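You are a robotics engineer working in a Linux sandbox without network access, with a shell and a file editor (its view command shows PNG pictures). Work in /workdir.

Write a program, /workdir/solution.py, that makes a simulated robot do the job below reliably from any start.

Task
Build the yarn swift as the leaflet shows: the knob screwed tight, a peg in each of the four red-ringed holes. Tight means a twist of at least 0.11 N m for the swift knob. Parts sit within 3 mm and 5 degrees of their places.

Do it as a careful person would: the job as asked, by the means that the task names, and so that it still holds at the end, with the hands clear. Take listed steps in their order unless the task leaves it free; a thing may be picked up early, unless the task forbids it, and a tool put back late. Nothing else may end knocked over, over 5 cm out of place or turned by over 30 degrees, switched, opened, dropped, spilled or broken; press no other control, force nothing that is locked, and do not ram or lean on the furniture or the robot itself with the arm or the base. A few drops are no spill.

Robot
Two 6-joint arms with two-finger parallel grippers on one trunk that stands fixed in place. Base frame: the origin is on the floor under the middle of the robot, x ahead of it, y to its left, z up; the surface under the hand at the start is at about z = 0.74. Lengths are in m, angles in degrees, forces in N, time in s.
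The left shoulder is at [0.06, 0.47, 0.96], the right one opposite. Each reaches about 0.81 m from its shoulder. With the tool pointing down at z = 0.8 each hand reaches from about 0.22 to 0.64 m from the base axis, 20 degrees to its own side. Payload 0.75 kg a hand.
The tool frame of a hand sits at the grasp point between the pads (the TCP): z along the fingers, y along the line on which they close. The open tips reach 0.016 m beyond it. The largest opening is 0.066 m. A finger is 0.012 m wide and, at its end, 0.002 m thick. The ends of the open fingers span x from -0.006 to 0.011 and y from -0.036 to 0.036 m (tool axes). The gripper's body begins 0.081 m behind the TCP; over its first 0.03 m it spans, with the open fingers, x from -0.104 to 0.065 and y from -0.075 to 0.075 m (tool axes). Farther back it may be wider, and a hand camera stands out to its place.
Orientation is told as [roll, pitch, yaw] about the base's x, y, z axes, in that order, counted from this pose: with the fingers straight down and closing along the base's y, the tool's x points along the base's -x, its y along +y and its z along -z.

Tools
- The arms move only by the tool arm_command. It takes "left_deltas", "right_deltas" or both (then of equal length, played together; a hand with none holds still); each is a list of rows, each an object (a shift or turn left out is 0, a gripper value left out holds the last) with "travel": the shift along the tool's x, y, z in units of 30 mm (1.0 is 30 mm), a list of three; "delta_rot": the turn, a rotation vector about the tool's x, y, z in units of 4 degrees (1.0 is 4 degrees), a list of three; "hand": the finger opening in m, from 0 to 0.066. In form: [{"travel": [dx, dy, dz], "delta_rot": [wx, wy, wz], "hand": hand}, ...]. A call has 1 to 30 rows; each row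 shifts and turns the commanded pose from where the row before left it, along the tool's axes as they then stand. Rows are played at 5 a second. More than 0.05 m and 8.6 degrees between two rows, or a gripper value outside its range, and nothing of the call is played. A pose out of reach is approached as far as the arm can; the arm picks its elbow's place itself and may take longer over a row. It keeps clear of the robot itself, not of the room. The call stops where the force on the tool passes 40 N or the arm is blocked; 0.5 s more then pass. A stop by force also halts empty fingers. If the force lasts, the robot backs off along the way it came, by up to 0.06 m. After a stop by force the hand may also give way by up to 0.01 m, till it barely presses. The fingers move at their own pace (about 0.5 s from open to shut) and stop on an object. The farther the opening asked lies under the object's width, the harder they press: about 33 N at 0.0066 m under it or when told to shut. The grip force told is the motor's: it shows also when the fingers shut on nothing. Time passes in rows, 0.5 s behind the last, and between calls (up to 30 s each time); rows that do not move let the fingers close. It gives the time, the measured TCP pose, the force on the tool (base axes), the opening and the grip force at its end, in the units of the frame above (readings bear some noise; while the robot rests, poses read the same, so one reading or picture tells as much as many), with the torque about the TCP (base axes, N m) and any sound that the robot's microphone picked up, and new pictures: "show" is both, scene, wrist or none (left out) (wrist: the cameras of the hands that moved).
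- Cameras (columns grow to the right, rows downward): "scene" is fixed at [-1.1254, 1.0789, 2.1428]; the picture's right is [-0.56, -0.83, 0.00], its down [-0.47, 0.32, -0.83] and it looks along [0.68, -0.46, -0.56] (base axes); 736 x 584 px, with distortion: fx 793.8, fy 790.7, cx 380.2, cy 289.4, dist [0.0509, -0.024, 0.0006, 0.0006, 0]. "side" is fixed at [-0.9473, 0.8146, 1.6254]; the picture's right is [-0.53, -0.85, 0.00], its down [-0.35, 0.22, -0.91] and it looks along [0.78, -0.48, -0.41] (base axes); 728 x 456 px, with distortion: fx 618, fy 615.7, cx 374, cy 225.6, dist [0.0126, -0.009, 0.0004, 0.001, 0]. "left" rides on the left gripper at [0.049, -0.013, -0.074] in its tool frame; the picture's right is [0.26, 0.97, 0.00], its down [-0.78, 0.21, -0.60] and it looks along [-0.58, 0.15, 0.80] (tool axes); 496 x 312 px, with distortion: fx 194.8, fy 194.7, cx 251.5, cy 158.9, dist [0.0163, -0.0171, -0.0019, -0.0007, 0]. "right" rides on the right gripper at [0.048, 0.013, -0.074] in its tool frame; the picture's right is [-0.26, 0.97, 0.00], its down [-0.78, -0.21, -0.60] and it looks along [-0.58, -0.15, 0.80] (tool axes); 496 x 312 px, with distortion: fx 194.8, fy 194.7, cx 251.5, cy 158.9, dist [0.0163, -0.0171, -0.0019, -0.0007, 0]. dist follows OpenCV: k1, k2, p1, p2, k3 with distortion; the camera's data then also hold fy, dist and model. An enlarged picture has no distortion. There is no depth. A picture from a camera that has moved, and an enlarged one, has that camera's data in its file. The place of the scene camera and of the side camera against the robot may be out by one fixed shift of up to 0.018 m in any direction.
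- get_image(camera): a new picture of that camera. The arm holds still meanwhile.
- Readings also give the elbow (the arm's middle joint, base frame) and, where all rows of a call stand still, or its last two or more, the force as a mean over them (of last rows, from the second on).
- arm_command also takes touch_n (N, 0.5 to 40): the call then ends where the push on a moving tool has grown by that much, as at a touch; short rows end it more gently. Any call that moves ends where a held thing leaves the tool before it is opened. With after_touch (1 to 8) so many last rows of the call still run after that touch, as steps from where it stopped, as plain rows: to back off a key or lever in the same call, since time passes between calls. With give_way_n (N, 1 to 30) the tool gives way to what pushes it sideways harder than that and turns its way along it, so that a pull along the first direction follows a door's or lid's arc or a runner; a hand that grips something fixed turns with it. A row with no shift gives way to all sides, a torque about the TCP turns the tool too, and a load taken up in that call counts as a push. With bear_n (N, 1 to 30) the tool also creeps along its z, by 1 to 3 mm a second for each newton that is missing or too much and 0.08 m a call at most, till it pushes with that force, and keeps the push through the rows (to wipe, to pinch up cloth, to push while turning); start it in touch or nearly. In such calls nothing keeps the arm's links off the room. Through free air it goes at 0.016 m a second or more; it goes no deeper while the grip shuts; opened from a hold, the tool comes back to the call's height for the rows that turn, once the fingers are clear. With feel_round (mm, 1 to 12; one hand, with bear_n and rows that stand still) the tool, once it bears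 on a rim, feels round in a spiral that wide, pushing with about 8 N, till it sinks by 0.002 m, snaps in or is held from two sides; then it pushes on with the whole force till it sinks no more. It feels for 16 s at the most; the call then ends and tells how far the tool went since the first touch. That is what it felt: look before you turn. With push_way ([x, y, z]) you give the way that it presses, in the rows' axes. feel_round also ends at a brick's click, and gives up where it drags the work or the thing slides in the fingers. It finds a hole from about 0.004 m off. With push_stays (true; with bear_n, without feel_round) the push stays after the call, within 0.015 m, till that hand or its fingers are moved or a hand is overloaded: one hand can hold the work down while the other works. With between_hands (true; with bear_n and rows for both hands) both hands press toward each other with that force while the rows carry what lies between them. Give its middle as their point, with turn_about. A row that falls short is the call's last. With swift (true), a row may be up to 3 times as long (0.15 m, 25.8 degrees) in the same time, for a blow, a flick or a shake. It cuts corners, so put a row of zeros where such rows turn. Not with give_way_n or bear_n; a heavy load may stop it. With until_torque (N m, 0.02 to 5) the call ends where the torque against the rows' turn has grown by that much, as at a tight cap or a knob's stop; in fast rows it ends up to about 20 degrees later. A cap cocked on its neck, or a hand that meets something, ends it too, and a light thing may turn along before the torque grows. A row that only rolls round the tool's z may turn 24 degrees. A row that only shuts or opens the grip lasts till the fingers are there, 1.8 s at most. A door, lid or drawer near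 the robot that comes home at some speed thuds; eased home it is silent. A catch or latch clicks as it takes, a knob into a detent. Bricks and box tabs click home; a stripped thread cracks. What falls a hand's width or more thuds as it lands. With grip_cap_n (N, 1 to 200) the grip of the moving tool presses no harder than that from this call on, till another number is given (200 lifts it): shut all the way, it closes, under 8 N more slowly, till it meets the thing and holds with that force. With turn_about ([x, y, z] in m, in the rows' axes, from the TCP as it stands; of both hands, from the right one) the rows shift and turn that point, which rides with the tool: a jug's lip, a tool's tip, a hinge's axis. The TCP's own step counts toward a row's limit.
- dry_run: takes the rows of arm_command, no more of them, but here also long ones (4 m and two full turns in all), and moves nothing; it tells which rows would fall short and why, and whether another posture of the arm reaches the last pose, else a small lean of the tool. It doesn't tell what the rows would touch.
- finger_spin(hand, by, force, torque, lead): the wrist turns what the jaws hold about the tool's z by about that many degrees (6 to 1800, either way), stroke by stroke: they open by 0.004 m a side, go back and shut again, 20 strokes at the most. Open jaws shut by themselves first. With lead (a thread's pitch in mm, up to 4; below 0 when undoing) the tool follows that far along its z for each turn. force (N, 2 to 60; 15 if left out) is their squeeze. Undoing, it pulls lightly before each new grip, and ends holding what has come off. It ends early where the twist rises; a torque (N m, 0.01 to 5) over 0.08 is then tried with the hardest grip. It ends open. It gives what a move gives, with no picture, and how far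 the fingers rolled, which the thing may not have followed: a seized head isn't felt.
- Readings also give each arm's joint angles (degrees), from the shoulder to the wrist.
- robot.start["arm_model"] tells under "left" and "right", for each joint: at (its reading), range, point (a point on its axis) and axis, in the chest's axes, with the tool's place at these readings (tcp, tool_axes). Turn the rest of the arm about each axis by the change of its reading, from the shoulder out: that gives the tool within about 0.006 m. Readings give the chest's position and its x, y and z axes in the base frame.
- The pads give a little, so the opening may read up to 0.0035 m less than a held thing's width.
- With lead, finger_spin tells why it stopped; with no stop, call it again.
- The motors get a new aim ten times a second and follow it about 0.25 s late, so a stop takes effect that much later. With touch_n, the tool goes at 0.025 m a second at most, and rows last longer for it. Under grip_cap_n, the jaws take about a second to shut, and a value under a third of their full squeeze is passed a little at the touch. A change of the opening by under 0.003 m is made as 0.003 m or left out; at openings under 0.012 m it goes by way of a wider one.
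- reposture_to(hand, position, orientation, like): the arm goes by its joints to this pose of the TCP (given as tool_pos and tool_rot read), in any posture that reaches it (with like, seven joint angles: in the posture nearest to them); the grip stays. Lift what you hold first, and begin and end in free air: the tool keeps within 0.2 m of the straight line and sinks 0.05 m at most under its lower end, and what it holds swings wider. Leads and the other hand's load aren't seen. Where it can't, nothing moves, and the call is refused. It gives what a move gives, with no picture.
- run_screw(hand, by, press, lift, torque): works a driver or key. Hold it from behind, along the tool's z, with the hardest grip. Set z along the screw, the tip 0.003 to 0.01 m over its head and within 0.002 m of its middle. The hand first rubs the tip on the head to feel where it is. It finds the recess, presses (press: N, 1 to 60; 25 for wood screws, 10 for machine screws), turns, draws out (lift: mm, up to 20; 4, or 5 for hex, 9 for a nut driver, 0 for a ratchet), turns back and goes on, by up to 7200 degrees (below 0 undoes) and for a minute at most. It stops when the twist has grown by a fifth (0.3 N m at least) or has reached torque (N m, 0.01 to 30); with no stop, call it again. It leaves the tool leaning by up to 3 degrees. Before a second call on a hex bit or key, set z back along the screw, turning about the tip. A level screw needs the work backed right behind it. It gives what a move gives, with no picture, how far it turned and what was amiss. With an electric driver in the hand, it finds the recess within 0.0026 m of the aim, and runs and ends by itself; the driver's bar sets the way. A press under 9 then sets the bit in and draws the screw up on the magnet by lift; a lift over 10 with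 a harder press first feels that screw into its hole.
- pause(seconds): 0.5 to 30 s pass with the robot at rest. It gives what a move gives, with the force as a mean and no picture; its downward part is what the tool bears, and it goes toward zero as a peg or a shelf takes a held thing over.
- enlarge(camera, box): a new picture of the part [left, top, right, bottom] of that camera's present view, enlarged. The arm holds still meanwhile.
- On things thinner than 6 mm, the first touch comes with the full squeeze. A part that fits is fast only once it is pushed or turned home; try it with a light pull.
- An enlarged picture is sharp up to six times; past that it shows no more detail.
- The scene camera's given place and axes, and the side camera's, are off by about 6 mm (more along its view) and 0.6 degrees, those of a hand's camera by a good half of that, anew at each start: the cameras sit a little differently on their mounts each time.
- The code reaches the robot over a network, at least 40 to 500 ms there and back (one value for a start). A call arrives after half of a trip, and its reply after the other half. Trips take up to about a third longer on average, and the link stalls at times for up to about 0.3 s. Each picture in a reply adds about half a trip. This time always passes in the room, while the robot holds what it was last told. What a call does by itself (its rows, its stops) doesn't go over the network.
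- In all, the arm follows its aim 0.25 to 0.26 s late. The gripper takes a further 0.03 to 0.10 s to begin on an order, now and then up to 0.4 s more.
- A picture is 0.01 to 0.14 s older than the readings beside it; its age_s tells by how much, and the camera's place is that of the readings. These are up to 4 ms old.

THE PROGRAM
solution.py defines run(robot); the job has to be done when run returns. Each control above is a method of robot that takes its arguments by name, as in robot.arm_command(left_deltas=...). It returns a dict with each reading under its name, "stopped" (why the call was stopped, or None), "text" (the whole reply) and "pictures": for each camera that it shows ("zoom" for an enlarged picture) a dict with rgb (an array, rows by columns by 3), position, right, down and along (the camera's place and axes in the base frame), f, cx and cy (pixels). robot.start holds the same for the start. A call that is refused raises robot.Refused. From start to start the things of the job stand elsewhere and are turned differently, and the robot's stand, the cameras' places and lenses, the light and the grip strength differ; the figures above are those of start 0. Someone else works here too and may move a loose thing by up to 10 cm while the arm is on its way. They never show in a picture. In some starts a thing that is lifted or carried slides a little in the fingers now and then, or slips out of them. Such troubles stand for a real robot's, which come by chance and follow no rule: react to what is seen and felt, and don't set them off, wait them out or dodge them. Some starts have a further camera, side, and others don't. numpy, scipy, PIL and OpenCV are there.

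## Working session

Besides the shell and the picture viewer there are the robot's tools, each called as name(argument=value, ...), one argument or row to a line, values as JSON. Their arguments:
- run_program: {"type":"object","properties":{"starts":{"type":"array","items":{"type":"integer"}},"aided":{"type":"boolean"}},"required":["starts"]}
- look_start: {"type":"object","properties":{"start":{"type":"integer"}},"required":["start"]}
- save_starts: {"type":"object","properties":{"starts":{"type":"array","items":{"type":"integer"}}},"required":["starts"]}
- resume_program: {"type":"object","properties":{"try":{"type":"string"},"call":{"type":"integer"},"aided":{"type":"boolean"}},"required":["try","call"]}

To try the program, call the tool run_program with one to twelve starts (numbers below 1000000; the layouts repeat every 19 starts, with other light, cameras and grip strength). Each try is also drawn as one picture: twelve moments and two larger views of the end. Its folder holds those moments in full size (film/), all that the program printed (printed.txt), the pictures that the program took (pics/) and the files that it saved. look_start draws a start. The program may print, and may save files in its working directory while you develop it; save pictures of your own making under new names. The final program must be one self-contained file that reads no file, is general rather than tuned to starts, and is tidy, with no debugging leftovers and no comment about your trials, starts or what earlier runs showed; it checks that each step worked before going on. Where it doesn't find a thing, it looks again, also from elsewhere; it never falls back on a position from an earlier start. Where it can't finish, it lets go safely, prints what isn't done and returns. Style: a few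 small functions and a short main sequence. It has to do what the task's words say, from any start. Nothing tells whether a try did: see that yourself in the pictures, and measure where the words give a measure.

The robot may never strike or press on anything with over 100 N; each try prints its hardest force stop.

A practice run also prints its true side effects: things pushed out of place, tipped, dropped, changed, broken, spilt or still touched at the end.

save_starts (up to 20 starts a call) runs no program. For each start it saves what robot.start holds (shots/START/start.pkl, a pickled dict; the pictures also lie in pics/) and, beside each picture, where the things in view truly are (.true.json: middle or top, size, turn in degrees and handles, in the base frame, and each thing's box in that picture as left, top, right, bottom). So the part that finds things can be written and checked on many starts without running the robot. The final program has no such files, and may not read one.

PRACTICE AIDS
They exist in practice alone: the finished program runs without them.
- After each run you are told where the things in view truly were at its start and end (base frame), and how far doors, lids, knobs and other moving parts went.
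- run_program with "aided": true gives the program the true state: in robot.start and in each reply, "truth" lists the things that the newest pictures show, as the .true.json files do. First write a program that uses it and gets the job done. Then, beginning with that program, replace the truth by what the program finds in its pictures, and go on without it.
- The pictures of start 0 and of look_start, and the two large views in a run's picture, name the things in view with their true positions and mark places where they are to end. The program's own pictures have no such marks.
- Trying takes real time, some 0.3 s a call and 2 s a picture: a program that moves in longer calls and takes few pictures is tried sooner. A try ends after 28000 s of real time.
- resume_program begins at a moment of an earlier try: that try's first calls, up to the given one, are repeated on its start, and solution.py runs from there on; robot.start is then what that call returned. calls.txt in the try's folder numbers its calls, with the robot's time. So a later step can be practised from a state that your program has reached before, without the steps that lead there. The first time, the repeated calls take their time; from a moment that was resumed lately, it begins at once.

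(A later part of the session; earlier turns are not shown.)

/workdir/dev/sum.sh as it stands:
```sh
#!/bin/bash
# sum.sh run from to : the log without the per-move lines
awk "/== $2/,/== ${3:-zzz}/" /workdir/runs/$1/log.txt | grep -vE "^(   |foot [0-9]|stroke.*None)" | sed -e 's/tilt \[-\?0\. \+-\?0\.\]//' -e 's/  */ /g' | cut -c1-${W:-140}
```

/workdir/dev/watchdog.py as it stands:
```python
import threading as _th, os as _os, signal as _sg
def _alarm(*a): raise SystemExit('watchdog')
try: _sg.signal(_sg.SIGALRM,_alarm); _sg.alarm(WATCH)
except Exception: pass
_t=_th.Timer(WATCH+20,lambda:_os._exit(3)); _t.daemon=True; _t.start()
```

```bash
cd /workdir; for s in 1 2 9 5 17; do echo "=== $s"; W=150 dev/sum.sh 027_start$s "pale arm" | grep -vE "^(look|lower)" | head -70; done
```

```text
=== 1
== pale arm 92.5 234.6 243
foot at 0.93 0.93 [417.3 -32.3 740.1] yaw -34.9 [ 0.1 -0.2 0.1]
find pale arm 0.9 [552.2 408.4 744. ] yaw 6.0 
lying pale arm 0.88 [548.1 408.1 747.9] yaw 5.9 tilt [0.2 0. ]
face 0.79
lying pale arm 0.91 [547.5 408. 747.5] yaw 5.9 tilt [0.2 0. ]
ROLL [547.5 408. 747.5] yaw 5.9 
TROUBLE rolled on purpose 343.9
foot at 0.94 0.94 [417. -32.2 740. ] yaw -35.0 tilt [ 0. -0.] [-0.3 0.1 0. ]
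find pale arm 0.35 [593.7 154.4 744. ] yaw 88.0 
find pale arm 0.42 [537.2 509.3 744. ] yaw 5.0 
find pale arm 0.69 [425.3 106.7 744. ] yaw 11.5 
lying pale arm 0.82 [429.3 103.2 730.4] yaw 11.4 
face 0.86
lying pale arm 0.89 [424.5 105.4 740.6] yaw 11.4 tilt [0.2 0.1]
held pale arm 0.82 [-0.2 -1.05 -0.47] [0.18 0.12 0.21] [-10. -1. 23.1]
held pale arm 0.8 [ 0.31 0.07 -0.05] [0.07 0.09 0.07] [-10.3 -1. 23.2]
foot at 0.83 0.83 [417.1 -32.4 740. ] yaw -34.9 tilt [ 0. -0.] [ 0.1 -0.2 0. ]
held pale arm 0.84 [-0.36 -0.12 0.33] [ 0. 0.1 -0.01] [-10. -1.1 22.8]
SEAT pale arm nudge 0 left 0.6 off [-1.93 0.03] F 3.5
== dark arm 469.9 238.9 493
lying pale arm 0.73 [417. -32.6 782.1] yaw -11.5 
foot at 0.89 0.89 [417.3 -32.5 740. ] yaw -35.0 [ 0.2 -0.1 0. ]
find dark arm 0.21 [508.2 92.9 744. ] yaw 56.5 
find dark arm 0.74 [543.8 474.4 744. ] yaw 6.0 
lying dark arm 0.9 [542. 473.8 746.1] yaw 5.8 
face 0.65
lying dark arm 0.89 [541.6 473.7 746.1] yaw 5.9 
held dark arm 0.73 [-0.11 -0.76 0.73] [0. 0.31 0.02] [-15.9 -0.8 24.6]
held dark arm 0.89 [ 0.41 -0.16 -0.94] [-0. -0.3 0.07] [-16. -0.9 25.6]
foot at 0.59 0.57 [417.1 -32.6 740. ] yaw -34.7 [-0.2 -0.1 0. ]
held dark arm 0.9 [ 0.23 -0.06 0.24] [-0.05 -0.33 -0.14] [-16.3 -1. 25.4]
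SEAT dark arm nudge 0 left 7.9 off [0.97 1.78] F 7.3
== joint 594.9 238.9 666
lying swift 0.4 [419.5 -33.7 782.2] yaw -12.6 tilt [ 0. -0.1]
foot at 0.07 0.6 [423.2 -35.7 740. ] yaw -34.6 [ 3.7 -2. 0. ]
PRESS 0.4 8.3
PRESS 0.5 6.6
END 763
=== 2
== pale arm 144.7 396.8 389
foot at 0.93 0.92 [420. -29.1 740. ] yaw -38.7 tilt [ 0. -0.] [ 0.1 -0.2 0. ]
find pale arm 0.76 [584.4 270.4 744. ] yaw -5.5 
lying pale arm 0.89 [583.4 271.5 747.1] yaw -5.8 tilt [ 0.1 -0. ]
face 0.78
lying pale arm 0.91 [582.9 271.4 746.5] yaw -5.8 tilt [ 0.2 -0. ]
ROLL [582.9 271.4 746.5] yaw -5.8 
TROUBLE rolled on purpose 525.9
foot at 0.94 0.94 [420.1 -29.2 740. ] yaw -38.5 [ 0.1 -0.1 0. ]
find pale arm 0.42 [589.6 364.5 744. ] yaw -5.5 
find pale arm 0.31 [591.6 363.1 744. ] yaw -5.5 
find pale arm 0.62 [422.2 111.7 744. ] yaw 11.0 
lying pale arm 0.79 [428.4 105.5 729.2] yaw 10.9 
face 0.84
lying pale arm 0.93 [423.5 108.3 739.8] yaw 10.7 tilt [-0. 0.1]
TROUBLE the left arm stopped in row 8 (left hand): the held thing left the tool; the commanded pose is now the measured one 617.3
foot at 0.93 0.93 [420.4 -29.7 740. ] yaw -38.3 [ 0.3 -0.5 0. ]
find pale arm 0.39 [591.6 364.2 744. ] yaw -5.5 
find pale arm 0.3 [589.6 363.3 744. ] yaw -6.0 
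find pale arm 0.68 [421.2 114.8 744. ] yaw 10.0 
lying pale arm 0.78 [428.4 107.6 729. ] yaw 10.0 
face 0.88
lying pale arm 0.9 [423.2 110.9 739.7] yaw 10.0 tilt [-0.1 0. ]
held pale arm 0.84 [-0.42 -0.04 0.45] [ 0. -0.05 0.07] [-9.1 -0. 22.2]
held pale arm 0.82 [-0.21 0. 0.09] [0. 0.06 0.03] [-9. -0. 22.1]
foot at 0.84 0.83 [420.7 -29.8 740. ] yaw -38.3 tilt [ 0. -0.] [ 0.3 -0.1 0. ]
held pale arm 0.84 [-0.45 -0.11 0.43] [ 0. 0.06 -0.01] [-8.7 -0.1 21.5]
SEAT pale arm nudge 0 left 0.8 off [ 0.31 -0.77] F 1.8
== dark arm 765.5 401.8 770
lying pale arm 0.74 [422.4 -30.7 782. ] yaw -11.3 tilt [ 0. -0.]
foot at 0.85 0.87 [422. -30.4 740.1] yaw -38.3 [ 1.3 -0.6 0.1]
find dark arm 0.61 [591.8 336.4 744. ] yaw -5.5 
lying dark arm 0.88 [590.3 337.1 745. ] yaw -5.8 tilt [ 0. -0.]
face 0.66
lying dark arm 0.9 [591.6 337. 744.2] yaw -5.8 tilt [ 0.1 -0. ]
held dark arm 0.86 [0.35 0.04 0.43] [-0.06 -0.02 -0.25] [-20. 0. 26.4]
held dark arm 0.87 [-0.27 0. 0.06] [ 0. -0.01 -0.02] [-19.7 0. 26.3]
foot at 0.57 0.18 [421.9 -30.3 740. ] yaw -38.5 [-0.1 0.1 0. ]
held dark arm 0.86 [-0.05 -0.25 1.18] [ 0.05 -1.86 -0.46] [-20. -0.2 25.1]
SEAT dark arm nudge 0 left 0.4 off [-0.87 -2.15] F 4.1
== joint 883.0 401.8 932
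lying swift 0.68 [423. -30.1 781.9] yaw -11.4 tilt [-0.1 -0.1]
foot at 0.05 0.55 [423.1 -29.6 740. ] yaw -37.6 [0.1 0.5 0. ]
PRESS -1.1 8.0
PRESS -0.8 5.1
END 1011
=== 9
== pale arm 103.3 282.3 286
foot at 0.93 0.93 [425.2 -28.9 740. ] yaw -121.8 tilt [ 0. -0.] [ 0.5 -0.2 0. ]
find pale arm 0.82 [580.9 280.3 744. ] yaw 10.0 
lying pale arm 0.91 [576.7 281.7 748.8] yaw 10.2 tilt [0.1 0. ]
face 0.81
lying pale arm 0.92 [576.1 281.4 748.5] yaw 10.2 
TROUBLE the left arm stopped in row 6 (left hand): the held thing left the tool; the commanded pose is now the measured one 347.6
foot at 0.93 0.94 [425.3 -29.1 740. ] yaw -121.8 tilt [ 0. -0.] [ 0.1 -0.2 0. ]
find pale arm 0.83 [580.6 282.2 744. ] yaw 10.0 
lying pale arm 0.94 [575.1 283. 748.6] yaw 10.4 tilt [ 0.1 -0. ]
face 0.82
lying pale arm 0.93 [574.5 282.3 748.7] yaw 10.4 tilt [ 0. -0.]
held pale arm 0.88 [ 0.12 0.65 -1.37] [-0. -0.27 0.14] [-7.7 0.7 22.6]
held pale arm 0.83 [ 0.08 0.04 -2.17] [-0. 1.01 0.03] [-7.2 0.7 24.7]
foot at 0.85 0.77 [424.7 -29.3 740. ] yaw -121.8 [-0.6 -0.2 0. ]
held pale arm 0.84 [ 0.13 -0.04 0.06] [0. 0.09 0.01] [-7.3 0.7 24.7]
SEAT pale arm nudge 0 left -0.2 off [-0.81 0.11] F 2.2
== dark arm 459.6 286.9 462
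lying pale arm 0.79 [425.3 -29.8 782.1] yaw -11.1 tilt [ 0. -0.]
foot at 0.91 0.91 [425.6 -29.5 740. ] yaw -121.8 tilt [ 0. -0.] [ 0.9 -0.2 0. ]
find dark arm 0.76 [570. 345.7 744. ] yaw 10.0 
lying dark arm 0.92 [566.9 346.9 747.5] yaw 10.2 
face 0.67
lying dark arm 0.92 [566.4 347.1 747.8] yaw 10.2 tilt [-0.1 -0. ]
ROLL [566.4 347.1 747.8] yaw 10.2 
TROUBLE rolled on purpose 568.0
lying pale arm 0.79 [425.6 -29.6 782.1] yaw -11.1 tilt [ 0. -0.]
foot at 0.89 0.89 [426. -29.4 740. ] yaw -121.8 tilt [ 0. -0.] [0.4 0.1 0. ]
find dark arm 0.41 [533.2 132.2 744. ] yaw 11.0 
find dark arm 0.38 [572.5 380.6 744. ] yaw 10.0 
find dark arm 0.69 [424.4 110. 744. ] yaw 11.5 
lying dark arm 0.84 [423.4 107.6 741.4] yaw 11.2 
face 0.72
lying dark arm 0.91 [421.2 106.8 740.3] yaw 11.2 
held dark arm 0.85 [-0. 0.29 -0.22] [-0. 0.12 -0.17] [-18.7 0.3 25.3]
held dark arm 0.88 [ 0.66 0.46 -4.32] [-0.05 2.41 0.1 ] [-18.1 0.7 29.6]
foot at 0.73 0.74 [426.1 -29.3 740. ] yaw -122.1 [0.1 0.1 0. ]
held dark arm 0.84 [-0.43 -0.04 0.06] [0. 0.07 0. ] [-17.7 0.7 29.4]
SEAT dark arm nudge 0 left 0.3 off [-0.13 1.45] F 2.3
== joint 708.5 286.9 742
lying swift 0.52 [433.7 -28. 782.1] yaw -11.3 tilt [0. 0.1]
foot at 0.12 0.66 [432.1 -28.2 740. ] yaw -32.6 [-1.6 -0.2 0. ]
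PRESS -0.2 9.3
PRESS -0.0 7.2
END 818
=== 5
== pale arm 92.5 240.6 244
foot at 0.93 0.93 [420.2 -32.3 740.1] yaw -33.6 tilt [ 0. -0.] [ 0.2 -0.5 0.1]
find pale arm 0.89 [606. 342. 744.] yaw -0.5 
lying pale arm 0.89 [603. 344.7 748.5] yaw -0.3 tilt [ 0.2 -0. ]
face 0.75
lying pale arm 0.91 [602. 345. 748.2] yaw -0.2 tilt [ 0.2 -0. ]
held pale arm 0.9 [-0.02 0.31 -1.22] [-0. -0.11 0.01] [-8.9 0.3 24.4]
held pale arm 0.83 [ 0.58 0.08 -0.38] [-0. -0.01 0.02] [-9.3 0.4 24.9]
foot at 0.8 0.78 [419.7 -32.2 740. ] yaw -33.6 [-0.5 0.1 0. ]
held pale arm 0.85 [ 0.03 -0.04 0.25] [ 0. -0.06 0.07] [-9.4 0.3 24.7]
SEAT pale arm nudge 0 left 0.5 off [ 1.17 -0.46] F 5.8
== dark arm 364.8 245.1 400
lying pale arm 0.64 [422.1 -32.8 782.1] yaw -10.7 tilt [ 0. -0.]
foot at 0.86 0.87 [422.1 -32.5 740.1] yaw -33.6 tilt [ 0. -0.] [ 2.4 -0.3 0.1]
find dark arm 0.83 [604. 410. 744.] yaw -0.0 
lying dark arm 0.92 [604. 411. 747.] yaw -0.2 
face 0.75
lying dark arm 0.89 [602.3 411. 747.1] yaw -0.2 
ROLL [602.3 411. 747.1] yaw -0.2 
TROUBLE rolled on purpose 476.9
lying pale arm 0.69 [422. -33. 782.1] yaw -10.7 tilt [ 0. -0.]
foot at 0.87 0.89 [422.3 -32.6 740. ] yaw -33.7 tilt [ 0. -0.] [ 0.2 -0.1 0. ]
find dark arm 0.52 [467.2 129.8 744. ] yaw 11.0 
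lying dark arm 0.82 [462.6 124.8 742.1] yaw 11.6 
face 0.76
lying dark arm 0.69 [455.7 122.4 740.5] yaw 11.5 tilt [-0.1 -0. ]
TROUBLE the left arm stopped in row 6 (left hand): the held thing left the tool; the commanded pose is now the measured one 544.5
lying pale arm 0.67 [421.8 -33. 782.2] yaw -10.8 tilt [ 0.1 -0. ]
foot at 0.86 0.85 [422.3 -32.6 740. ] yaw -33.7 [0. 0. 0.]
find dark arm 0.5 [467.2 129.8 744. ] yaw 11.5 
lying dark arm 0.79 [468.6 126.5 742. ] yaw 11.7 
face 0.78
lying dark arm 0.68 [456.6 123. 740.5] yaw 11.6 
held dark arm 0.75 [-0.28 0.41 -0.67] [-0. -0.08 0.09] [-17.6 0.4 26.7]
held dark arm 0.5 [-0.87 -0.28 9.6 ] [ 0.11 -12.76 -0.94] [-19.5 0.2 17.3]
foot at 0.74 0.73 [422.2 -32.6 740. ] yaw -33.6 [-0.1 0. 0. ]
held dark arm 0.52 [-2.32 0.27 1.62] [0.01 0.64 0.55] [-17.3 0.5 15.5]
SEAT dark arm nudge 0 left 27.1 off [-2.09 0.44] F 5.3
held dark arm 0.55 [0.5 0.03 0.37] [-0. 0.03 0. ] [-17.9 0.5 15.2]
foot at 0.78 0.8 [422.9 -33.4 740.1] yaw -33.8 tilt [ 0. -0.] [ 0.7 -0.8 0.1]
held dark arm 0.48 [-0.44 0.08 0.38] [ 0. -0.11 0.04] [-17.5 0.6 14.7]
SEAT dark arm nudge -0.0015 left 24.6 off [-5.08 2.66] F 5.7
held dark arm 0.52 [-0.23 0.03 0.28] [ 0. -0.1 0.02] [-17.3 0.6 14.4]
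foot at 0.75 0.75 [423.2 -33.5 740. ] yaw -33.6 tilt [ 0. -0.] [ 0.3 -0.1 0. ]
held dark arm 0.29 [0.21 0.04 0.09] [0. 0.4 0.04] [-17.5 0.7 14.4]
TROUBLE the dark arm does not sit right in the hand 752.7
lying pale arm 0.69 [427.1 -40.2 782.3] yaw -6.1 tilt [ 0. -0.]
foot at 0.16 0.9 [427.6 -40.2 740. ] yaw -33.1 tilt [ 0. -0.] [ 4.4 -6.7 0. ]
find dark arm 0.51 [475.3 129. 744. ] yaw 11.0 
lying dark arm 0.44 [464.1 125. 748.2] yaw 12.1 tilt [ 0. -0.]
find dark arm 0.17 [598. 438. 744.] yaw -0.0 
find dark arm 0.78 [431.8 121.7 744. ] yaw 11.0 
lying dark arm 0.86 [433.1 119. 741.9] yaw 10.9 
face 0.73
lying dark arm 0.87 [431.2 118.1 740.7] yaw 10.9 
held dark arm 0.86 [ 0.58 0.28 -0.58] [-0. 0.06 -0.15] [-18.4 0.3 26.2]
held dark arm 0.88 [ 0.34 0.1 -0.22] [-0. -0.06 -0.05] [-18.7 0.4 26.5]
foot at 0.76 0.54 [427.6 -40.2 740. ] yaw -33.2 [0. 0. 0.]
held dark arm 0.86 [0.77 0.05 0.67] [-0. -0.88 0.06] [-19.6 0.4 26.1]
SEAT dark arm nudge 0 left 0.0 off [-0.99 0.49] F 4.6
== joint 952.9 245.1 1225
lying swift 0.65 [418.1 -37.1 782.1] yaw -6.6 tilt [0.1 0.1]
foot at 0.02 0.49 [418.8 -37.9 740. ] yaw -34.0 [ 0.7 -0.8 0. ]
PRESS -0.1 8.0
PRESS -0.1 8.0
END 1290
=== 17
== pale arm 175.6 343.5 346
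foot at 0.94 0.94 [424.1 -28.6 740. ] yaw -34.2 tilt [ 0. -0.] [ 0.4 -0.1 0. ]
find pale arm 0.84 [502.8 373. 744. ] yaw 10.0 
lying pale arm 0.87 [498.5 374.4 749.1] yaw 10.1 tilt [0.1 0. ]
face 0.76
lying pale arm 0.89 [497.5 373.5 748.7] yaw 10.1 tilt [0.2 0. ]
held pale arm 0.86 [-0.16 -1.03 -1.61] [ 0.01 -0.19 0.05] [-11.2 -1. 23. ]
held pale arm 0.82 [ 0.73 0.08 -0.39] [-0. 0.05 0.03] [-11.8 -1. 23.6]
foot at 0.87 0.82 [424. -28.6 740. ] yaw -34.3 [-0.1 0. 0. ]
held pale arm 0.79 [ 0.33 -0.11 3.69] [ 0.03 -8.58 0.18] [-13.1 -1.1 20.1]
SEAT pale arm nudge 0 left 3.7 off [-0.91 2.13] F -2.6
== dark arm 473.6 348.2 506
lying pale arm 0.67 [424.8 -26.4 782. ] yaw -10.8 tilt [ 0. -0.]
foot at 0.9 0.92 [425.4 -27.3 740. ] yaw -34.1 tilt [ 0. -0.] [1.4 1.3 0. ]
find dark arm 0.56 [489.7 437.8 744. ] yaw 10.0 
lying dark arm 0.87 [489.2 439.3 746.7] yaw 10.1 tilt [0.1 0. ]
face 0.67
lying dark arm 0.91 [488.3 439.1 747. ] yaw 10.1 
TROUBLE the left arm stopped in row 10 (left hand): the held thing left the tool; the commanded pose is now the measured one 537.5
lying pale arm 0.67 [424.7 -26.8 782.1] yaw -10.8 tilt [ 0. -0.]
foot at 0.89 0.9 [425.5 -27.4 740. ] yaw -34.2 tilt [ 0. -0.] [ 0.1 -0.1 0. ]
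find dark arm 0.55 [489.3 439.8 744. ] yaw 10.5 
lying dark arm 0.88 [489.3 441. 746.5] yaw 10.7 
face 0.67
lying dark arm 0.9 [488.3 440.9 747. ] yaw 10.7 
held dark arm 0.86 [-0.32 -1. -0.26] [ 0. -0.12 -0.04] [-18.3 -1. 26.6]
DROPPED [378.6 282. 860.4] yaw -0.6 tilt [-14. -0.1]
TROUBLE dropped 611.7
lying pale arm 0.67 [424.9 -26.5 782.2] yaw -10.8 tilt [ 0. -0.]
foot at 0.91 0.91 [425.8 -27.2 740. ] yaw -34.2 tilt [ 0. -0.] [0.3 0.2 0. ]
find dark arm 0.51 [598. 248.7 744. ] yaw -3.5 
lying dark arm 0.25 [609.6 242.8 743.9] yaw -6.6 tilt [ 0. -0.]
find dark arm 0.62 [451.5 256.9 744. ] yaw -3.5 
lying dark arm 0.49 [444. 254.1 744.5] yaw -3.4 
find dark arm 0.62 [403.9 256.2 744. ] yaw -3.0 
lying dark arm 0.52 [418.9 255.8 739. ] yaw -3.3 
face 0.01
ROLL [418.9 255.8 739. ] yaw -3.3 
TROUBLE the dark arm lay the wrong way up 763.4
lying pale arm 0.64 [424.8 -26.8 782.2] yaw -10.8 tilt [ 0. -0.]
foot at 0.88 0.89 [425.7 -27.3 740. ] yaw -34.2 tilt [ 0. -0.] [-0.1 -0.1 0. ]
find dark arm 0.64 [447.3 139.2 744. ] yaw 7.5 
lying dark arm 0.69 [449.5 137. 741.8] yaw 7.3 
face 0.67
lying dark arm 0.66 [436.2 134.5 740. ] yaw 7.2 tilt [0.1 0. ]
held dark arm 0.68 [ 0.59 -0.94 -0.45] [ 0. -0.15 0.02] [-19.7 -0.9 26.6]
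held dark arm 0.37 [-0.28 -0.08 0.44] [ 0. -0.01 -0.15] [-19.6 -1. 26.1]
foot at 0.57 0.57 [425.8 -27.1 740. ] yaw -34.4 tilt [ 0. -0.] [0.1 0.2 0. ]
held dark arm 0.4 [0.02 0.1 0.7 ] [ 0. -0.26 -0.01] [-19.8 -0.9 25.4]
SEAT dark arm nudge 0 left 24.7 off [-2.25 2.74] F 6.0
held dark arm 0.4 [ 0.25 -0.01 0.42] [ 0. -0.08 -0.02] [-20.1 -0.9 25.1]
foot at 0.77 0.58 [425.5 -26.6 740. ] yaw -34.2 [-0.3 0.5 0. ]
held dark arm 0.38 [ 0.15 -0.03 0.08] [-0. 0.25 -0.03] [-20.3 -1. 25.1]
SEAT dark arm nudge -0.0015 left 22.2 off [-4.45 1.24] F 5.2
held dark arm 0.39 [ 0.01 -0.03 0.15] [-0. 0.13 -0.04] [-20.4 -1. 24.9]
foot at 0.76 0.7 [425.3 -26.8 740. ] yaw -34.2 [-0.2 -0.2 0. ]
held dark arm 0.25 [-0.03 0.06 -0.5 ] [-0. 0.15 -0.08] [-20.2 -0.9 25.4]
TROUBLE the dark arm does not sit right in the hand 984.8
lying pale arm 0.64 [425. -27.1 782.2] yaw -10.8 tilt [ 0. -0.]
foot at 0.91 0.91 [425.9 -27.6 740. ] yaw -34.2 tilt [ 0. -0.] [ 0.6 -0.8 0. ]
find dark arm 0.67 [447.2 140.3 744. ] yaw 8.0 
lying dark arm 0.67 [449.3 138.4 742.3] yaw 7.8 
face 0.61
lying dark arm 0.65 [434.8 135.6 740.3] yaw 7.7 tilt [0.1 0. ]
held dark arm 0.66 [-0.03 -0.78 -0.94] [ 0. -0.25 0.11] [-14.7 -0.8 26.6]
held dark arm 0.36 [ 0.13 -0.16 0.31] [ 0. -0.04 -0.08] [-14.9 -0.9 26.3]
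foot at 0.48 0.18 [425.9 -27.5 740. ] yaw -34.2 [0. 0.1 0. ]
held dark arm 0.36 [-0.03 0.04 0.75] [ 0. -0.29 -0.04] [-15.1 -0.9 25.6]
SEAT dark arm nudge 0 left 20.8 off [-2.18 1.77] F 7.7
held dark arm 0.39 [ 0.13 -0.03 0.01] [ 0. -0.32 -0.03] [-15.2 -0.9 25.6]
```

```bash
cd /workdir; cat dev/logs.py; cat dev/off.py; ls runs/027_start1; cat dev/ov.py
```

```text
"""build a logging copy of the clean source: python3 dev/logs.py secs [extra dev files] -> solution.py"""
import sys
src=open('/workdir/dev/core.py').read()+open('/workdir/dev/tools.py').read()+open('/workdir/dev/main.py').read()
BEFORE=[
("if score > 0.42 and share","log('foot', round(score, 2), round(share, 2), desc(T))"),
("if len(arm.sightings) < 7","log('CAL', arm.side, desc(arm.foot), np.degrees(arm.offsets), mm(np.linalg.inv(arm.told_mount) @ arm.mount), round(arm.cost, 1), len(arm.sightings))"),
("if solved.cost > 50","self.cost = solved.cost"),
("if share < 0.3 and not covered","log('foot at', round(kept[1], 2), round(moved[1], 2), desc(T), mm(T) - mm(arm.foot)); PICS[-1]['lying'] = (FOOT.name, T, arm.foot)"),
("if share < (0.3 if shape is SWIFT","log('lying', shape.name, round(share, 2), desc(T)); PICS[-1]['lying'] = (shape.name, T, near)"),
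("if score > (0.78 if shape is KNOB","log('find', shape.name, round(score, 2), desc(T)); PICS[-1]['lying'] = (shape.name, T, T)"),
("if score > 0.55","log('tray', round(score, 2), desc(T)); PICS[-1]['lying'] = (TRAY.name, T, T)"),
("if score < 0.33","log('racked', round(score, 2), between(near, T)[:2] * 1000); PICS[-1]['lying'] = (PEG.name, T, near)"),
("if score < 0.1:","log('ring', round(score, 2), desc(T)); PICS[-1]['lying'] = (RING.name, T, near)"),
("if share < 0.3:","d = between(before, T); log('held', shape.name, round(share, 2), d[:3] * 1000, np.degrees(d[3:]), mm(np.linalg.inv(view.tool) @ T)); PICS[-1]['held'] = (shape.name, T, before)"),
("if view.search(RING, [slat","log('face', round(view.search(RING, [slat @ upright((0.15, 0, 0.016))], along, 0.0012)[0], 2)); PICS[-1]['lying'] = (shape.name, slat, slat)"),
("if not room(best)","log('grip', desc(best), round(room(best) * 9 - 3, 1))"),
("arm.lower(goal @ frame((nudge","PICS[-1]['goal'] = goal"),
("if sits[0] < left","log('SEAT', arm.load.name, 'nudge', nudge, 'left', round(left * 1000, 1), 'off', between(goal, arm.pose() @ arm.held)[:2] * 1000, 'F', arm.push())"),
("arm.rise(0.03)\n","log('PRESS', round(left * 1000, 1), arm.push())"),
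("if arm.opening() < DARK.width:","log('SQUARE', arm.opening())"),
("if arm.twist() > 0.25","log('creep', arm.twist())"),
("arm.lower(near @ frame((nudge","PICS[-1]['goal'] = near"),
("if np.linalg.norm(off) < 0.0045","log('SEAT peg', nudge, 'off', off * 1000, 'F', arm.push(), desc(near))"),
("if abs(by) < (","log('by', round(by / DEG, 1))"),
("print(f'Trouble","log('TROUBLE', trouble, arm.reply['t'])"),
("if not job.attempt","log('==', name, job.left.reply['t'], job.right.reply['t'], round(time.time() - T0)); TAG[0] = name"),
]
for anchor,line in BEFORE:
    assert src.count(anchor)==1,(anchor,src.count(anchor))
    i=src.rindex('\n',0,src.index(anchor))+1; rest=src[i:]; ind=len(rest)-len(rest.lstrip(' '))
    src=src[:i]+' '*ind+line+'\n'+src[i:]
extra=''.join(open(f'/workdir/dev/{f}.py').read() for f in sys.argv[2:])
open('/workdir/solution.py','w').write(f'WATCH={sys.argv[1]}\n'+open('/workdir/dev/watchdog.py').read()+src+extra+open('/workdir/dev/tail.py').read())
"""offline helpers"""
import sys,pickle,json,glob,os; sys.path.insert(0,'/workdir/dev')
exec(open('/workdir/dev/core.py').read())
from sheet import sheet
from lay import things
np.set_printoptions(precision=2,suppress=True,linewidth=220)
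def mm(T): return np.round(T[:3,3]*1000,1)
def desc(T): return f'{mm(T)} yaw {heading(T) / DEG:.1f} tilt {np.degrees(T[:2, 2] * np.sign(T[2, 2])).round(1)}'
def view_of(d):
    K=d['lens']; v=View(dict(rgb=d['rgb'],f=K[0,0],fy=K[1,1],cx=K[0,2],cy=K[1,2],dist=np.zeros(5)),d['joints'],d['tool'],d['camera'],d.get('bench')); v.d=d; [v.hide(place(v.tool,f)) for f in fingers(d['opening'])]; return v
def pics(run): return pickle.load(open(f'/workdir/runs/{run}/pics.pkl','rb'))
def draw(v,shape,T,scale=2,col=(0,255,0),im=None,step=0.002,found=False):
    if im is None: im=cv2.resize(v.rgb.astype(np.uint8),None,fx=scale,fy=scale,interpolation=cv2.INTER_CUBIC)
    U=v.pixels(place(T,shape.outline((np.linalg.inv(T)@v.camera)[:3,3],step)[0]))
    for us,c in ((U,col),)+(((v.edges(shape,T,2)[1],(255,0,255)),) if found else ()):
        for u in us:
            if np.abs(u).max()<1500: cv2.circle(im,tuple(np.round(((u+0.5)*scale-0.5)*16).astype(int).tolist()),10,c,-1,cv2.LINE_AA,4)
    return im
def masked(v):
    im=v.rgb.copy(); cs,_=cv2.findContours(v.free,cv2.RETR_LIST,cv2.CHAIN_APPROX_NONE); cv2.drawContours(im,cs,-1,(255,0,0),1); return im
def tpose(t): return upright((*t['centre'][:2],t['foot_top_z'][0]),t.get('yaw',0)*DEG)
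def crop(im,u,w,h,scale=2):
    x,y=((np.array(u)+0.5)*scale).astype(int); im=cv2.copyMakeBorder(im,h,h,w,w,0); return im[y+h//2:y+h//2+h,x+w//2:x+w//2+w].copy()
SH={s.name:s for s in (FOOT,COLLAR,PALE,DARK,KNOB,PEG,RING,SWIFT,TRAY)}
def overlay(d,scale=4,size=(480,400),at=None):
    v=view_of(d); im=cv2.resize((255*(v.rgb/255.)**0.75).astype(np.uint8),None,fx=scale,fy=scale,interpolation=cv2.INTER_CUBIC); c=at
    for k in ('held','lying'):
        if k in d:
            n,T,_=d[k]; im=draw(v,SH[n],T,scale,im=im,step=0.003); c=v.pixels(place(T,[0,0,0.01]))[0] if c is None else c
    if 'goal' in d:
        for u in v.pixels(place(d['goal'],ring(0.0045,0,count=16))): cv2.circle(im,tuple(((u+.5)*scale-.5).round().astype(int).tolist()),1,(255,0,0),-1)
    return crop(im,(250,120) if c is None else c,*size,scale)
calls.txt
film
film.png
log.txt
pics
pics.pkl
printed.txt
rec.pkl
solution.py
exec(open('/workdir/dev/off.py').read())
if len(sys.argv)<3:
    P=pics(sys.argv[1]); print(' '.join(f"{i}:{p['tag']}{'H' if 'held' in p else ''}{'L' if 'lying' in p else ''}{'G' if 'goal' in p else ''}" for i,p in enumerate(P) if p['tag']!='foot'))
else:
    ims=[];tags=[]; sc=float(os.environ.get('S',4))
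    for run,idx in zip(sys.argv[1::2],sys.argv[2::2]):
        P=pics(run)
        for i in eval(idx): ims.append(overlay(P[i],sc,(440,360))); tags.append(f"{run[4:]} {i} {P[i]['tag']}")
    sheet(ims,'/workdir/pics/sheet.png',size=(440,360),tags=tags)
```

```bash
cd /workdir; cat dev/tools.py; cat dev/tail.py; awk '/ROLL/,/TROUBLE/' runs/027_start1/log.txt | cut -c1-170 | tail -32; cat runs/027_start1/calls.txt | sed -n 1,3p | cut -c1-200; ls runs/027_start1/film
```

```text
# ---- dev only
import pickle, time
np.set_printoptions(precision=2, suppress=True, linewidth=220)
LOG = open('log.txt', 'w'); PICS = []; REC = []
def log(*a): print(*a, file=LOG, flush=True)
def dump(): pickle.dump(PICS, open('pics.pkl', 'wb')); pickle.dump(REC, open('rec.pkl', 'wb'))
def mm(T): return np.round(T[:3, 3] * 1000, 1)
def desc(T): return f'{mm(T)} yaw {heading(T) / DEG:.1f} tilt {np.degrees(T[:2, 2] * np.sign(T[2, 2])).round(1)}'
TAG = ['']
_look = Arm.look
def look(self):
    v = _look(self); PICS.append(dict(tag=TAG[0], side=self.side, rgb=v.rgb.astype(np.uint8), lens=v.lens, joints=v.joints, tool=v.tool, camera=v.camera, opening=self.opening(), mount=self.mount, bench=self.bench, offsets=self.offsets)); return v
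Arm.look = look
_play = Arm.play
def play(self, path, *a, **k):
    _play(self, path, *a, **k); r = self.reply; s = self.side; cmd = self.forward(self.aim + self.offsets)[0]; T = self.pose(); dq = np.degrees(self.aim - self.inverse(self.reading()))
    REC.append(dict(side=s, aim=self.aim, q=self.inverse(self.reading()), t=r['t'], force=r[s + '_force'], tag=TAG[0], jr=np.array(r[s + '_joint angles'])[JOINTS], T=T, cmd=cmd))
    log('  ', s[0], len(path), r['t'], 'at', desc(T), 'lag', np.round((T - cmd)[:3, 3] * 1000, 1), dq.round(1), 'F', r[s + '_force'], 'open', r[s + '_opening'], r['stopped'] or '', 'SHORT' if 'out of reach' in r['text'] else '')
Arm.play = play
def truth(robot, name): return [t for t in robot.start.get('truth', []) if t['name'] == name]
_roll = Arm.roll
def roll(self, angle, pace=23, **limits):
    stop = _roll(self, angle, pace, **limits)
    if limits: log('stroke', desc(self.pose()), self.twist(), self.opening(), round(self.aim[5] / DEG), stop)
    return stop
Arm.roll = roll
_run = run; T0 = time.time()
def run(robot):
    try: _run(robot); log('END', round(time.time() - T0))
    finally: dump()
   l 1 284.8 at [548.5 409.2 776.6] yaw 5.9 tilt [0.  0.1] lag [-3.5  0.  -4.6] [-0.  -0.4 -0.2 -0.  -0.2 -0.1] F [-1.0, -0.5, 2.5] open 0.0495  
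   l 1 286.0 at [547.8 409.2 773.4] yaw 5.9 tilt [ 0.2 -0. ] lag [-4.2  0.  -5.8] [-0.1 -0.6 -0.2  0.  -0.3 -0.1] F [-3.4, 1.1, 1.4] open 0.0495  
   l 1 287.2 at [548.  409.4 771.5] yaw 5.9 tilt [ 0.3 -0. ] lag [-4.   0.2 -5.7] [-0.  -0.7 -0.   0.  -0.5 -0.1] F [-3.6, 0.3, 2.1] open 0.0495  
   l 1 288.4 at [548.4 409.2 770.4] yaw 5.9 tilt [ 0.2 -0. ] lag [-3.6  0.  -4.8] [-0.1 -0.6  0.   0.  -0.5 -0.1] F [-3.2, 0.7, 2.2] open 0.0495  
   l 1 289.6 at [549.3 409.  769.5] yaw 5.9 tilt [-0.1  0.1] lag [-2.7 -0.2 -3.7] [-0.1 -0.4 -0.  -0.  -0.3 -0.1] F [-0.4, 0.6, 1.9] open 0.0495  
   l 1 290.7 at [549.1 409.1 768.8] yaw 5.9 tilt [-0.1  0.1] lag [-2.9 -0.1 -2.4] [-0.  -0.2 -0.1 -0.  -0.4 -0.1] F [-0.2, 0.6, 1.9] open 0.0495  
   l 1 291.9 at [548.5 409.4 765.5] yaw 5.9 tilt [ 0.1 -0. ] lag [-3.4  0.2 -3.7] [-0.  -0.4 -0.1  0.  -0.5 -0.1] F [-2.8, -0.2, 1.8] open 0.0495  
   l 0 293.1 at [549.2 409.2 765.3] yaw 5.9 tilt [-0.1  0.1] lag [-2.7  0.1 -3.9] [-0.  -0.4 -0.1 -0.  -0.3 -0.1] F [-4.9, 0.9, 2.6] open 0.0277  
   l 1 294.3 at [549.9 408.7 766.1] yaw 5.9 tilt [-0.1  0.2] lag [-10.2   0.9 -20.8] [-0.  -2.1 -0.5 -0.1 -0.1  0.1] F [6.1, -1.0, -5.4] open 0.0277  
   l 6 296.4 at [550.7 408.7 798.2] yaw 5.9 tilt [-0.1  0.2] lag [ -9.5   0.8 -23.7] [-0.  -2.3 -0.8 -0.1  0.4  0.1] F [0.6, -0.4, -5.5] open 0.0277  
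   l 7 298.8 at [405.7 408.6 818.7] yaw 0.1 tilt [ 1.8 -0.3] lag [ -4.3  -0.1 -10.8] [-0.1 -1.8  0.  -0.  -0.  -0.2] F [5.2, -0.7, -3.9] open 0.0277  
   l 14 302.6 at [408.5 129.3 890.8] yaw -0.4 tilt [ 1.  -0.8] lag [-1.5  4.3 -8.7] [ 0.3 -0.6 -0.7 -0.1  0.1  0.7] F [-5.4, 5.3, -2.4] open 0.0277  
   l 7 305.0 at [418.7 126.6 814.1] yaw 9.8 tilt [ 0.7 -0.6] lag [-1.3  1.6 -5.4] [ 0.  -0.7  0.1 -0.1 -0.3  0.3] F [0.4, -1.1, 1.5] open 0.0277  
   l 54 317.4 at [416.7 129.5 787.4] yaw 11.1 tilt [-4.9 35.2] lag [ -3.3   4.5 -18.6] [ 0.2 -2.3  0.4  1.1 -0.2 -0.8] F [6.4, -3.2, -5.2] open 0.0277  
   l 1 318.6 at [417.9 127.5 788.7] yaw 10.6 tilt [-5.4 35.6] lag [ -4.8   6.  -17.3] [ 0.3 -1.9 -0.   1.3 -0.3 -0.8] F [0.2, 1.2, -2.6] open 0.0277  
   l 1 319.8 at [420.5 124.  791.5] yaw 10.0 tilt [-6.3 36.3] lag [-3.8  4.4 -8.9] [ 0.2 -0.8 -0.2  1.2 -0.4 -0.9] F [-2.0, 2.2, 0.6] open 0.0277  
   l 1 321.0 at [422.  123.1 787.7] yaw 9.8 tilt [-6.7 36.6] lag [-2.   2.7 -6.2] [ 0.2 -0.6 -0.   0.6 -0.3 -0.4] F [-0.2, 1.5, 1.6] open 0.0277  
   l 1 322.1 at [421.9 123.2 784.1] yaw 9.8 tilt [-7.  36.7] lag [-0.6  1.4 -4.4] [ 0.1 -0.5 -0.  -0.3 -0.1  0.3] F [1.2, 0.4, 0.9] open 0.0277  
   l 1 323.3 at [419.5 124.7 779.1] yaw 10.2 tilt [-6.6 36.5] lag [-1.6  1.6 -4.9] [ 0.1 -0.5 -0.1 -0.1 -0.1 -0.1] F [1.6, -0.7, 1.2] open 0.0277  
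   l 1 324.5 at [417.5 125.8 773.1] yaw 9.9 tilt [-6.2 36.2] lag [-3.9  2.4 -7.6] [-0.  -0.7 -0.3  0.   0.   0. ] F [-2.6, 2.3, 1.8] open 0.0277  
   l 1 325.7 at [418.5 125.3 772.4] yaw 9.6 tilt [-6.2 36.1] lag [-5.   2.6 -8.3] [-0.1 -0.7 -0.4  0.3  0.   0.1] F [-4.4, 2.6, 1.2] open 0.0277  
   l 1 326.9 at [419.2 125.5 771.9] yaw 9.8 tilt [-6.3 36.1] lag [-5.3  3.  -6.8] [-0.1 -0.4 -0.5  0.8  0.1 -0.5] F [-3.9, 2.6, 1.6] open 0.0277  
   l 1 328.0 at [419.9 125.1 769.8] yaw 9.9 tilt [-6.2 36.1] lag [-5.1  2.9 -6.9] [-0.1 -0.4 -0.4  1.3  0.  -1. ] F [-3.4, 2.2, 2.0] open 0.0277  
   l 1 329.2 at [420.  125.1 767.5] yaw 10.6 tilt [-6.3 36.2] lag [-5.1  3.1 -7.2] [-0.1 -0.5 -0.4  1.3 -0.  -1.4] F [-3.1, 2.2, 1.9] open 0.0277  
   l 1 330.4 at [422.1 123.7 767. ] yaw 9.9 tilt [-6.7 36.6] lag [-3.   1.8 -5.7] [-0.  -0.5 -0.2  0.1  0.  -0.2] F [-1.2, 0.3, 1.8] open 0.0277  
   l 1 331.6 at [421.7 124.2 766.4] yaw 10.2 tilt [-6.6 36.4] lag [-1.6  1.1 -6.3] [-0.  -0.8  0.2  0.4  0.  -0.7] F [-0.7, 0.4, 0.6] open 0.0277  
   l 0 332.8 at [421.7 124.2 766.4] yaw 9.9 tilt [-6.6 36.3] lag [-1.6  1.1 -6.3] [-0.1 -0.8  0.2  0.6  0.1 -0.6] F [0.2, -0.5, 0.8] open 0.0317  
   l 19 337.6 at [409.  174.3 764.5] yaw 9.9 tilt [-5.9 36.4] lag [ -4.8  -2.9 -12.2] [-0.6 -1.9  0.6  0.   0.1 -0.2] F [4.9, -3.8, -2.1] open 0.031  
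   l 0 338.5 at [409.  174.5 764.5] yaw 9.9 tilt [-5.9 36.4] lag [ -4.8  -2.7 -12.2] [-0.6 -1.9  0.6  0.   0.  -0.2] F [3.0, -3.5, -2.0] open 0.0314  
   l 1 339.7 at [412.9 172.6 767.2] yaw 9.1 tilt [-6.2 36.6] lag [ -5.    3.1 -12.9] [ 0.  -1.6 -0.   0.4  0.  -0.1] F [-1.6, 1.0, -0.4] open 0.0317  
   l 16 343.9 at [414.2 172.  812.2] yaw 9.5 tilt [-5.7 36.6] lag [ -3.7   2.5 -17.9] [ 0.1 -2.4  0.3  0.1 -0.2  0.2] F [2.1, -0.7, -3.3] open 0.0317  
TROUBLE rolled on purpose 343.9
1 2.1 s reposture_to
2 4.3 s reposture_to
3 5.0 s reposture_to
00_0s.png
01_27s.png
02_68s.png
03_92s.png
04_122s.png
05_154s.png
06_219s.png
07_274s.png
08_340s.png
09_428s.png
10_600s.png
11_680s.png
```

```bash
cd /workdir; for s in 2 9 5 17; do echo "=== $s"; grep -B9 "held thing left" runs/027_start$s/log.txt | cut -c1-170; done; grep -c "held thing left" runs/02[1-7]*/log.txt | grep -v ":0"
```

```text
=== 2
   l 1 603.1 at [407.4 105.8 770.8] yaw 10.7 tilt [-16.3  -3.5] lag [-3.   5.6 -6. ] [ 0.1 -0.4 -0.6 -0.2 -0.3  0.2] F [-3.4, 4.0, 1.9] open 0.0407  
   l 1 604.5 at [407.4 105.3 768.8] yaw 10.7 tilt [-16.3  -3.4] lag [-3.  5. -6.] [ 0.1 -0.4 -0.5 -0.2 -0.2  0.2] F [-3.5, 4.4, 3.5] open 0.0407  
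   l 1 606.0 at [407.3 105.4 766.2] yaw 10.7 tilt [-16.2  -3.4] lag [-3.1  5.1 -6.6] [ 0.1 -0.5 -0.4 -0.3 -0.3  0.3] F [-3.4, 5.3, 1.6] open 0.0407  
   l 1 607.4 at [407.5 104.9 765. ] yaw 10.7 tilt [-16.3  -3.3] lag [-2.9  4.7 -5.8] [ 0.1 -0.4 -0.4 -0.3 -0.3  0.3] F [-3.5, 3.5, 2.7] open 0.0407  
   l 1 608.8 at [407.6 104.8 763.2] yaw 10.6 tilt [-16.3  -3.2] lag [-2.8  4.5 -5.6] [ 0.1 -0.4 -0.5 -0.3 -0.2  0.4] F [-3.1, 4.1, 2.5] open 0.0407  
   l 1 610.2 at [407.7 104.6 761.4] yaw 10.6 tilt [-16.3  -3.3] lag [-2.7  4.3 -5.4] [ 0.1 -0.4 -0.3 -0.3 -0.4  0.4] F [-2.1, 3.5, 1.8] open 0.0407  
   l 1 611.7 at [407.6 104.3 759.8] yaw 10.6 tilt [-16.3  -3.2] lag [-2.8  4.1 -5. ] [ 0.1 -0.4 -0.3 -0.4 -0.3  0.5] F [-2.6, 3.5, 2.3] open 0.0407  
   l 0 613.1 at [407.7 104.3 759.4] yaw 10.6 tilt [-16.3  -3.3] lag [-2.6  4.1 -5.4] [ 0.1 -0.5 -0.2 -0.4 -0.4  0.4] F [-2.8, 4.5, 2.6] open 0.0275  
   l 1 614.6 at [408.7 104.  761.1] yaw 10.7 tilt [-16.4  -3.4] lag [ -5.9   8.5 -19.8] [ 0.  -2.  -0.4  0.1 -0.3  0. ] F [-0.8, 1.8, -4.2] open 0.0275  
TROUBLE the left arm stopped in row 8 (left hand): the held thing left the tool; the commanded pose is now the measured one 617.3
=== 9
   l 1 334.4 at [560.7 279.2 778.6] yaw 10.4 tilt [-16.6  -2.8] lag [-2.8  0.6 -5.6] [-0.  -0.5 -0.2 -0.1 -0.   0.1] F [-0.9, 0.7, 2.3] open 0.041  
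   l 1 335.7 at [560.5 279.1 776.4] yaw 10.4 tilt [-16.5  -2.8] lag [-3.   0.5 -5.8] [-0.  -0.5 -0.1 -0.2 -0.1  0.2] F [-1.9, 0.7, 1.8] open 0.041  
   l 1 337.1 at [560.6 278.9 775. ] yaw 10.6 tilt [-16.5  -2.8] lag [-2.9  0.3 -5.2] [-0.  -0.5 -0.1 -0.3 -0.2  0. ] F [-2.6, 1.4, 1.8] open 0.041  
   l 1 338.4 at [561.3 278.5 775. ] yaw 10.5 tilt [-16.7  -2.6] lag [-2.3 -0.2 -3.2] [-0.  -0.2 -0.2 -0.3 -0.1  0.1] F [0.6, -0.4, 2.5] open 0.041  
   l 1 339.8 at [560.4 279.1 771.5] yaw 10.6 tilt [-16.5  -2.8] lag [-3.1  0.4 -4.7] [-0.  -0.4 -0.2 -0.3 -0.2  0. ] F [-1.0, 0.7, 2.4] open 0.041  
   l 1 341.1 at [560.5 279.2 769.1] yaw 10.7 tilt [-16.5  -2.9] lag [-3.1  0.6 -5.1] [-0.  -0.4 -0.2 -0.2 -0.2 -0.1] F [-1.6, 0.4, 1.4] open 0.041  
   l 1 342.4 at [561.2 279.1 767.9] yaw 10.7 tilt [-16.7  -2.8] lag [-2.4  0.4 -4.3] [-0.  -0.4 -0.2 -0.1 -0.  -0.2] F [1.5, -1.5, 1.3] open 0.041  
   l 0 343.8 at [561.2 279.3 767.7] yaw 10.5 tilt [-16.8  -3. ] lag [-2.4  0.7 -4.5] [-0.1 -0.4 -0.2  0.2 -0.  -0.3] F [-2.9, 2.0, 3.8] open 0.0275  
   l 1 345.1 at [560.9 279.2 768.1] yaw 10.5 tilt [-16.7  -2.9] lag [-10.2   4.3 -23. ] [-0.  -2.  -0.7 -0.1 -0.   0.1] F [0.9, -0.3, -4.4] open 0.0275  
TROUBLE the left arm stopped in row 6 (left hand): the held thing left the tool; the commanded pose is now the measured one 347.6
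=== 5
   l 1 532.1 at [430.8 118.1 772.8] yaw 11.5 tilt [-16.2  -3.5] lag [-4.9  3.6 -5.9] [-0.  -0.2 -0.8 -0.4  0.   0.5] F [-4.5, 3.8, 1.4] open 0.0405  
   l 1 533.3 at [430.7 118.3 770.9] yaw 11.6 tilt [-16.1  -3.7] lag [-5.3  4.4 -5.7] [-0.  -0.2 -0.7 -0.5 -0.4  0.6] F [-5.0, 4.6, 2.9] open 0.0405  
   l 1 534.6 at [430.9 118.5 767.9] yaw 11.7 tilt [-16.   -3.8] lag [-5.1  4.5 -6.7] [-0.  -0.4 -0.5 -0.5 -0.5  0.5] F [-4.5, 5.7, 1.5] open 0.0405  
   l 1 535.9 at [431.8 117.4 766.4] yaw 11.7 tilt [-16.2  -3.6] lag [-4.2  3.4 -6.2] [-0.  -0.4 -0.4 -0.5 -0.3  0.5] F [-0.8, 1.6, 1.4] open 0.0405  
   l 1 537.1 at [431.2 118.  763.6] yaw 11.7 tilt [-16.   -3.7] lag [-4.8  4.  -7. ] [-0.  -0.5 -0.4 -0.5 -0.4  0.5] F [-3.0, 4.1, 2.9] open 0.0405  
   l 1 538.4 at [431.6 117.7 762.2] yaw 11.8 tilt [-16.1  -3.7] lag [-4.4  3.7 -6.4] [-0.  -0.5 -0.4 -0.4 -0.4  0.4] F [-3.0, 2.9, 2.4] open 0.0405  
   l 1 539.6 at [431.6 117.3 760.3] yaw 11.6 tilt [-16.2  -3.6] lag [-4.4  3.3 -6.3] [-0.  -0.5 -0.3 -0.5 -0.4  0.6] F [-1.8, 2.4, 2.0] open 0.0405  
   l 0 541.1 at [431.9 117.3 760.2] yaw 11.6 tilt [-16.2  -3.5] lag [-4.1  3.3 -6.4] [ 0.  -0.5 -0.4 -0.5 -0.2  0.7] F [-3.8, 3.4, 3.8] open 0.0276  
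   l 1 542.4 at [432.8 116.5 760.2] yaw 11.6 tilt [-16.4  -3.4] lag [ -6.5   7.6 -22. ] [-0.  -2.1 -0.6  0.2  0.3 -0.2] F [1.9, -0.9, -5.0] open 0.0276  
TROUBLE the left arm stopped in row 6 (left hand): the held thing left the tool; the commanded pose is now the measured one 544.5
=== 17
   l 1 523.4 at [463.4 435.2 777. ] yaw 10.0 tilt [-16.7  -2.7] lag [-2.3  0.2 -2.8] [ 0.1 -0.3 -0.2 -0.8  0.   1.1] F [1.4, 1.0, 2.2] open 0.0407  
   l 1 524.8 at [463.5 436.1 775.6] yaw 10.2 tilt [-16.7  -3. ] lag [-2.2  1.1 -2.1] [ 0.1 -0.2 -0.2 -0.1 -0.1  0.2] F [-0.6, 0.4, 1.5] open 0.0407  
   l 1 526.2 at [462.5 436.5 772.7] yaw 10.2 tilt [-16.4  -3.1] lag [-3.1  1.4 -3. ] [ 0.1 -0.3 -0.1 -0.1 -0.4  0.3] F [-1.8, 1.8, 2.1] open 0.0407  
   l 1 527.6 at [462.6 436.3 771.4] yaw 10.2 tilt [-16.5  -3.1] lag [-3.   1.2 -2.3] [ 0.1 -0.2 -0.2  0.  -0.4  0.1] F [0.3, 0.5, 3.7] open 0.0407  
   l 1 529.0 at [462.5 436.4 769.3] yaw 10.2 tilt [-16.5  -3.1] lag [-3.1  1.4 -2.4] [ 0.1 -0.2 -0.2  0.  -0.4  0.1] F [-0.2, -0.3, 2.7] open 0.0407  
   l 1 530.3 at [462.9 436.3 768.4] yaw 10.1 tilt [-16.6  -3. ] lag [-2.7  1.2 -1.3] [ 0.1 -0.  -0.2 -0.3 -0.4  0.6] F [-0.3, -1.2, 2.8] open 0.0407  
   l 1 531.7 at [462.6 436.3 765.4] yaw 10.2 tilt [-16.5  -3.1] lag [-3.   1.2 -2.3] [ 0.1 -0.2 -0.2 -0.2 -0.3  0.4] F [-0.3, -0.1, 2.1] open 0.0407  
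   l 0 533.1 at [462.8 436.3 765.2] yaw 10.2 tilt [-16.6  -3.1] lag [-2.8  1.2 -2.5] [ 0.1 -0.2 -0.2 -0.  -0.2  0.2] F [-0.3, -0.4, 5.5] open 0.0274  
   l 1 534.5 at [463.  435.8 765.7] yaw 10.3 tilt [-16.4  -3.1] lag [ -9.7   0.8 -13. ] [-0.  -1.5 -0.5 -0.4 -0.3  0.3] F [-1.4, 0.6, -3.0] open 0.0274  
TROUBLE the left arm stopped in row 10 (left hand): the held thing left the tool; the commanded pose is now the measured one 537.5
runs/022_start40/log.txt:2
runs/026_start9/log.txt:1
runs/027_start17/log.txt:1
runs/027_start2/log.txt:1
runs/027_start5/log.txt:1
runs/027_start9/log.txt:1
```

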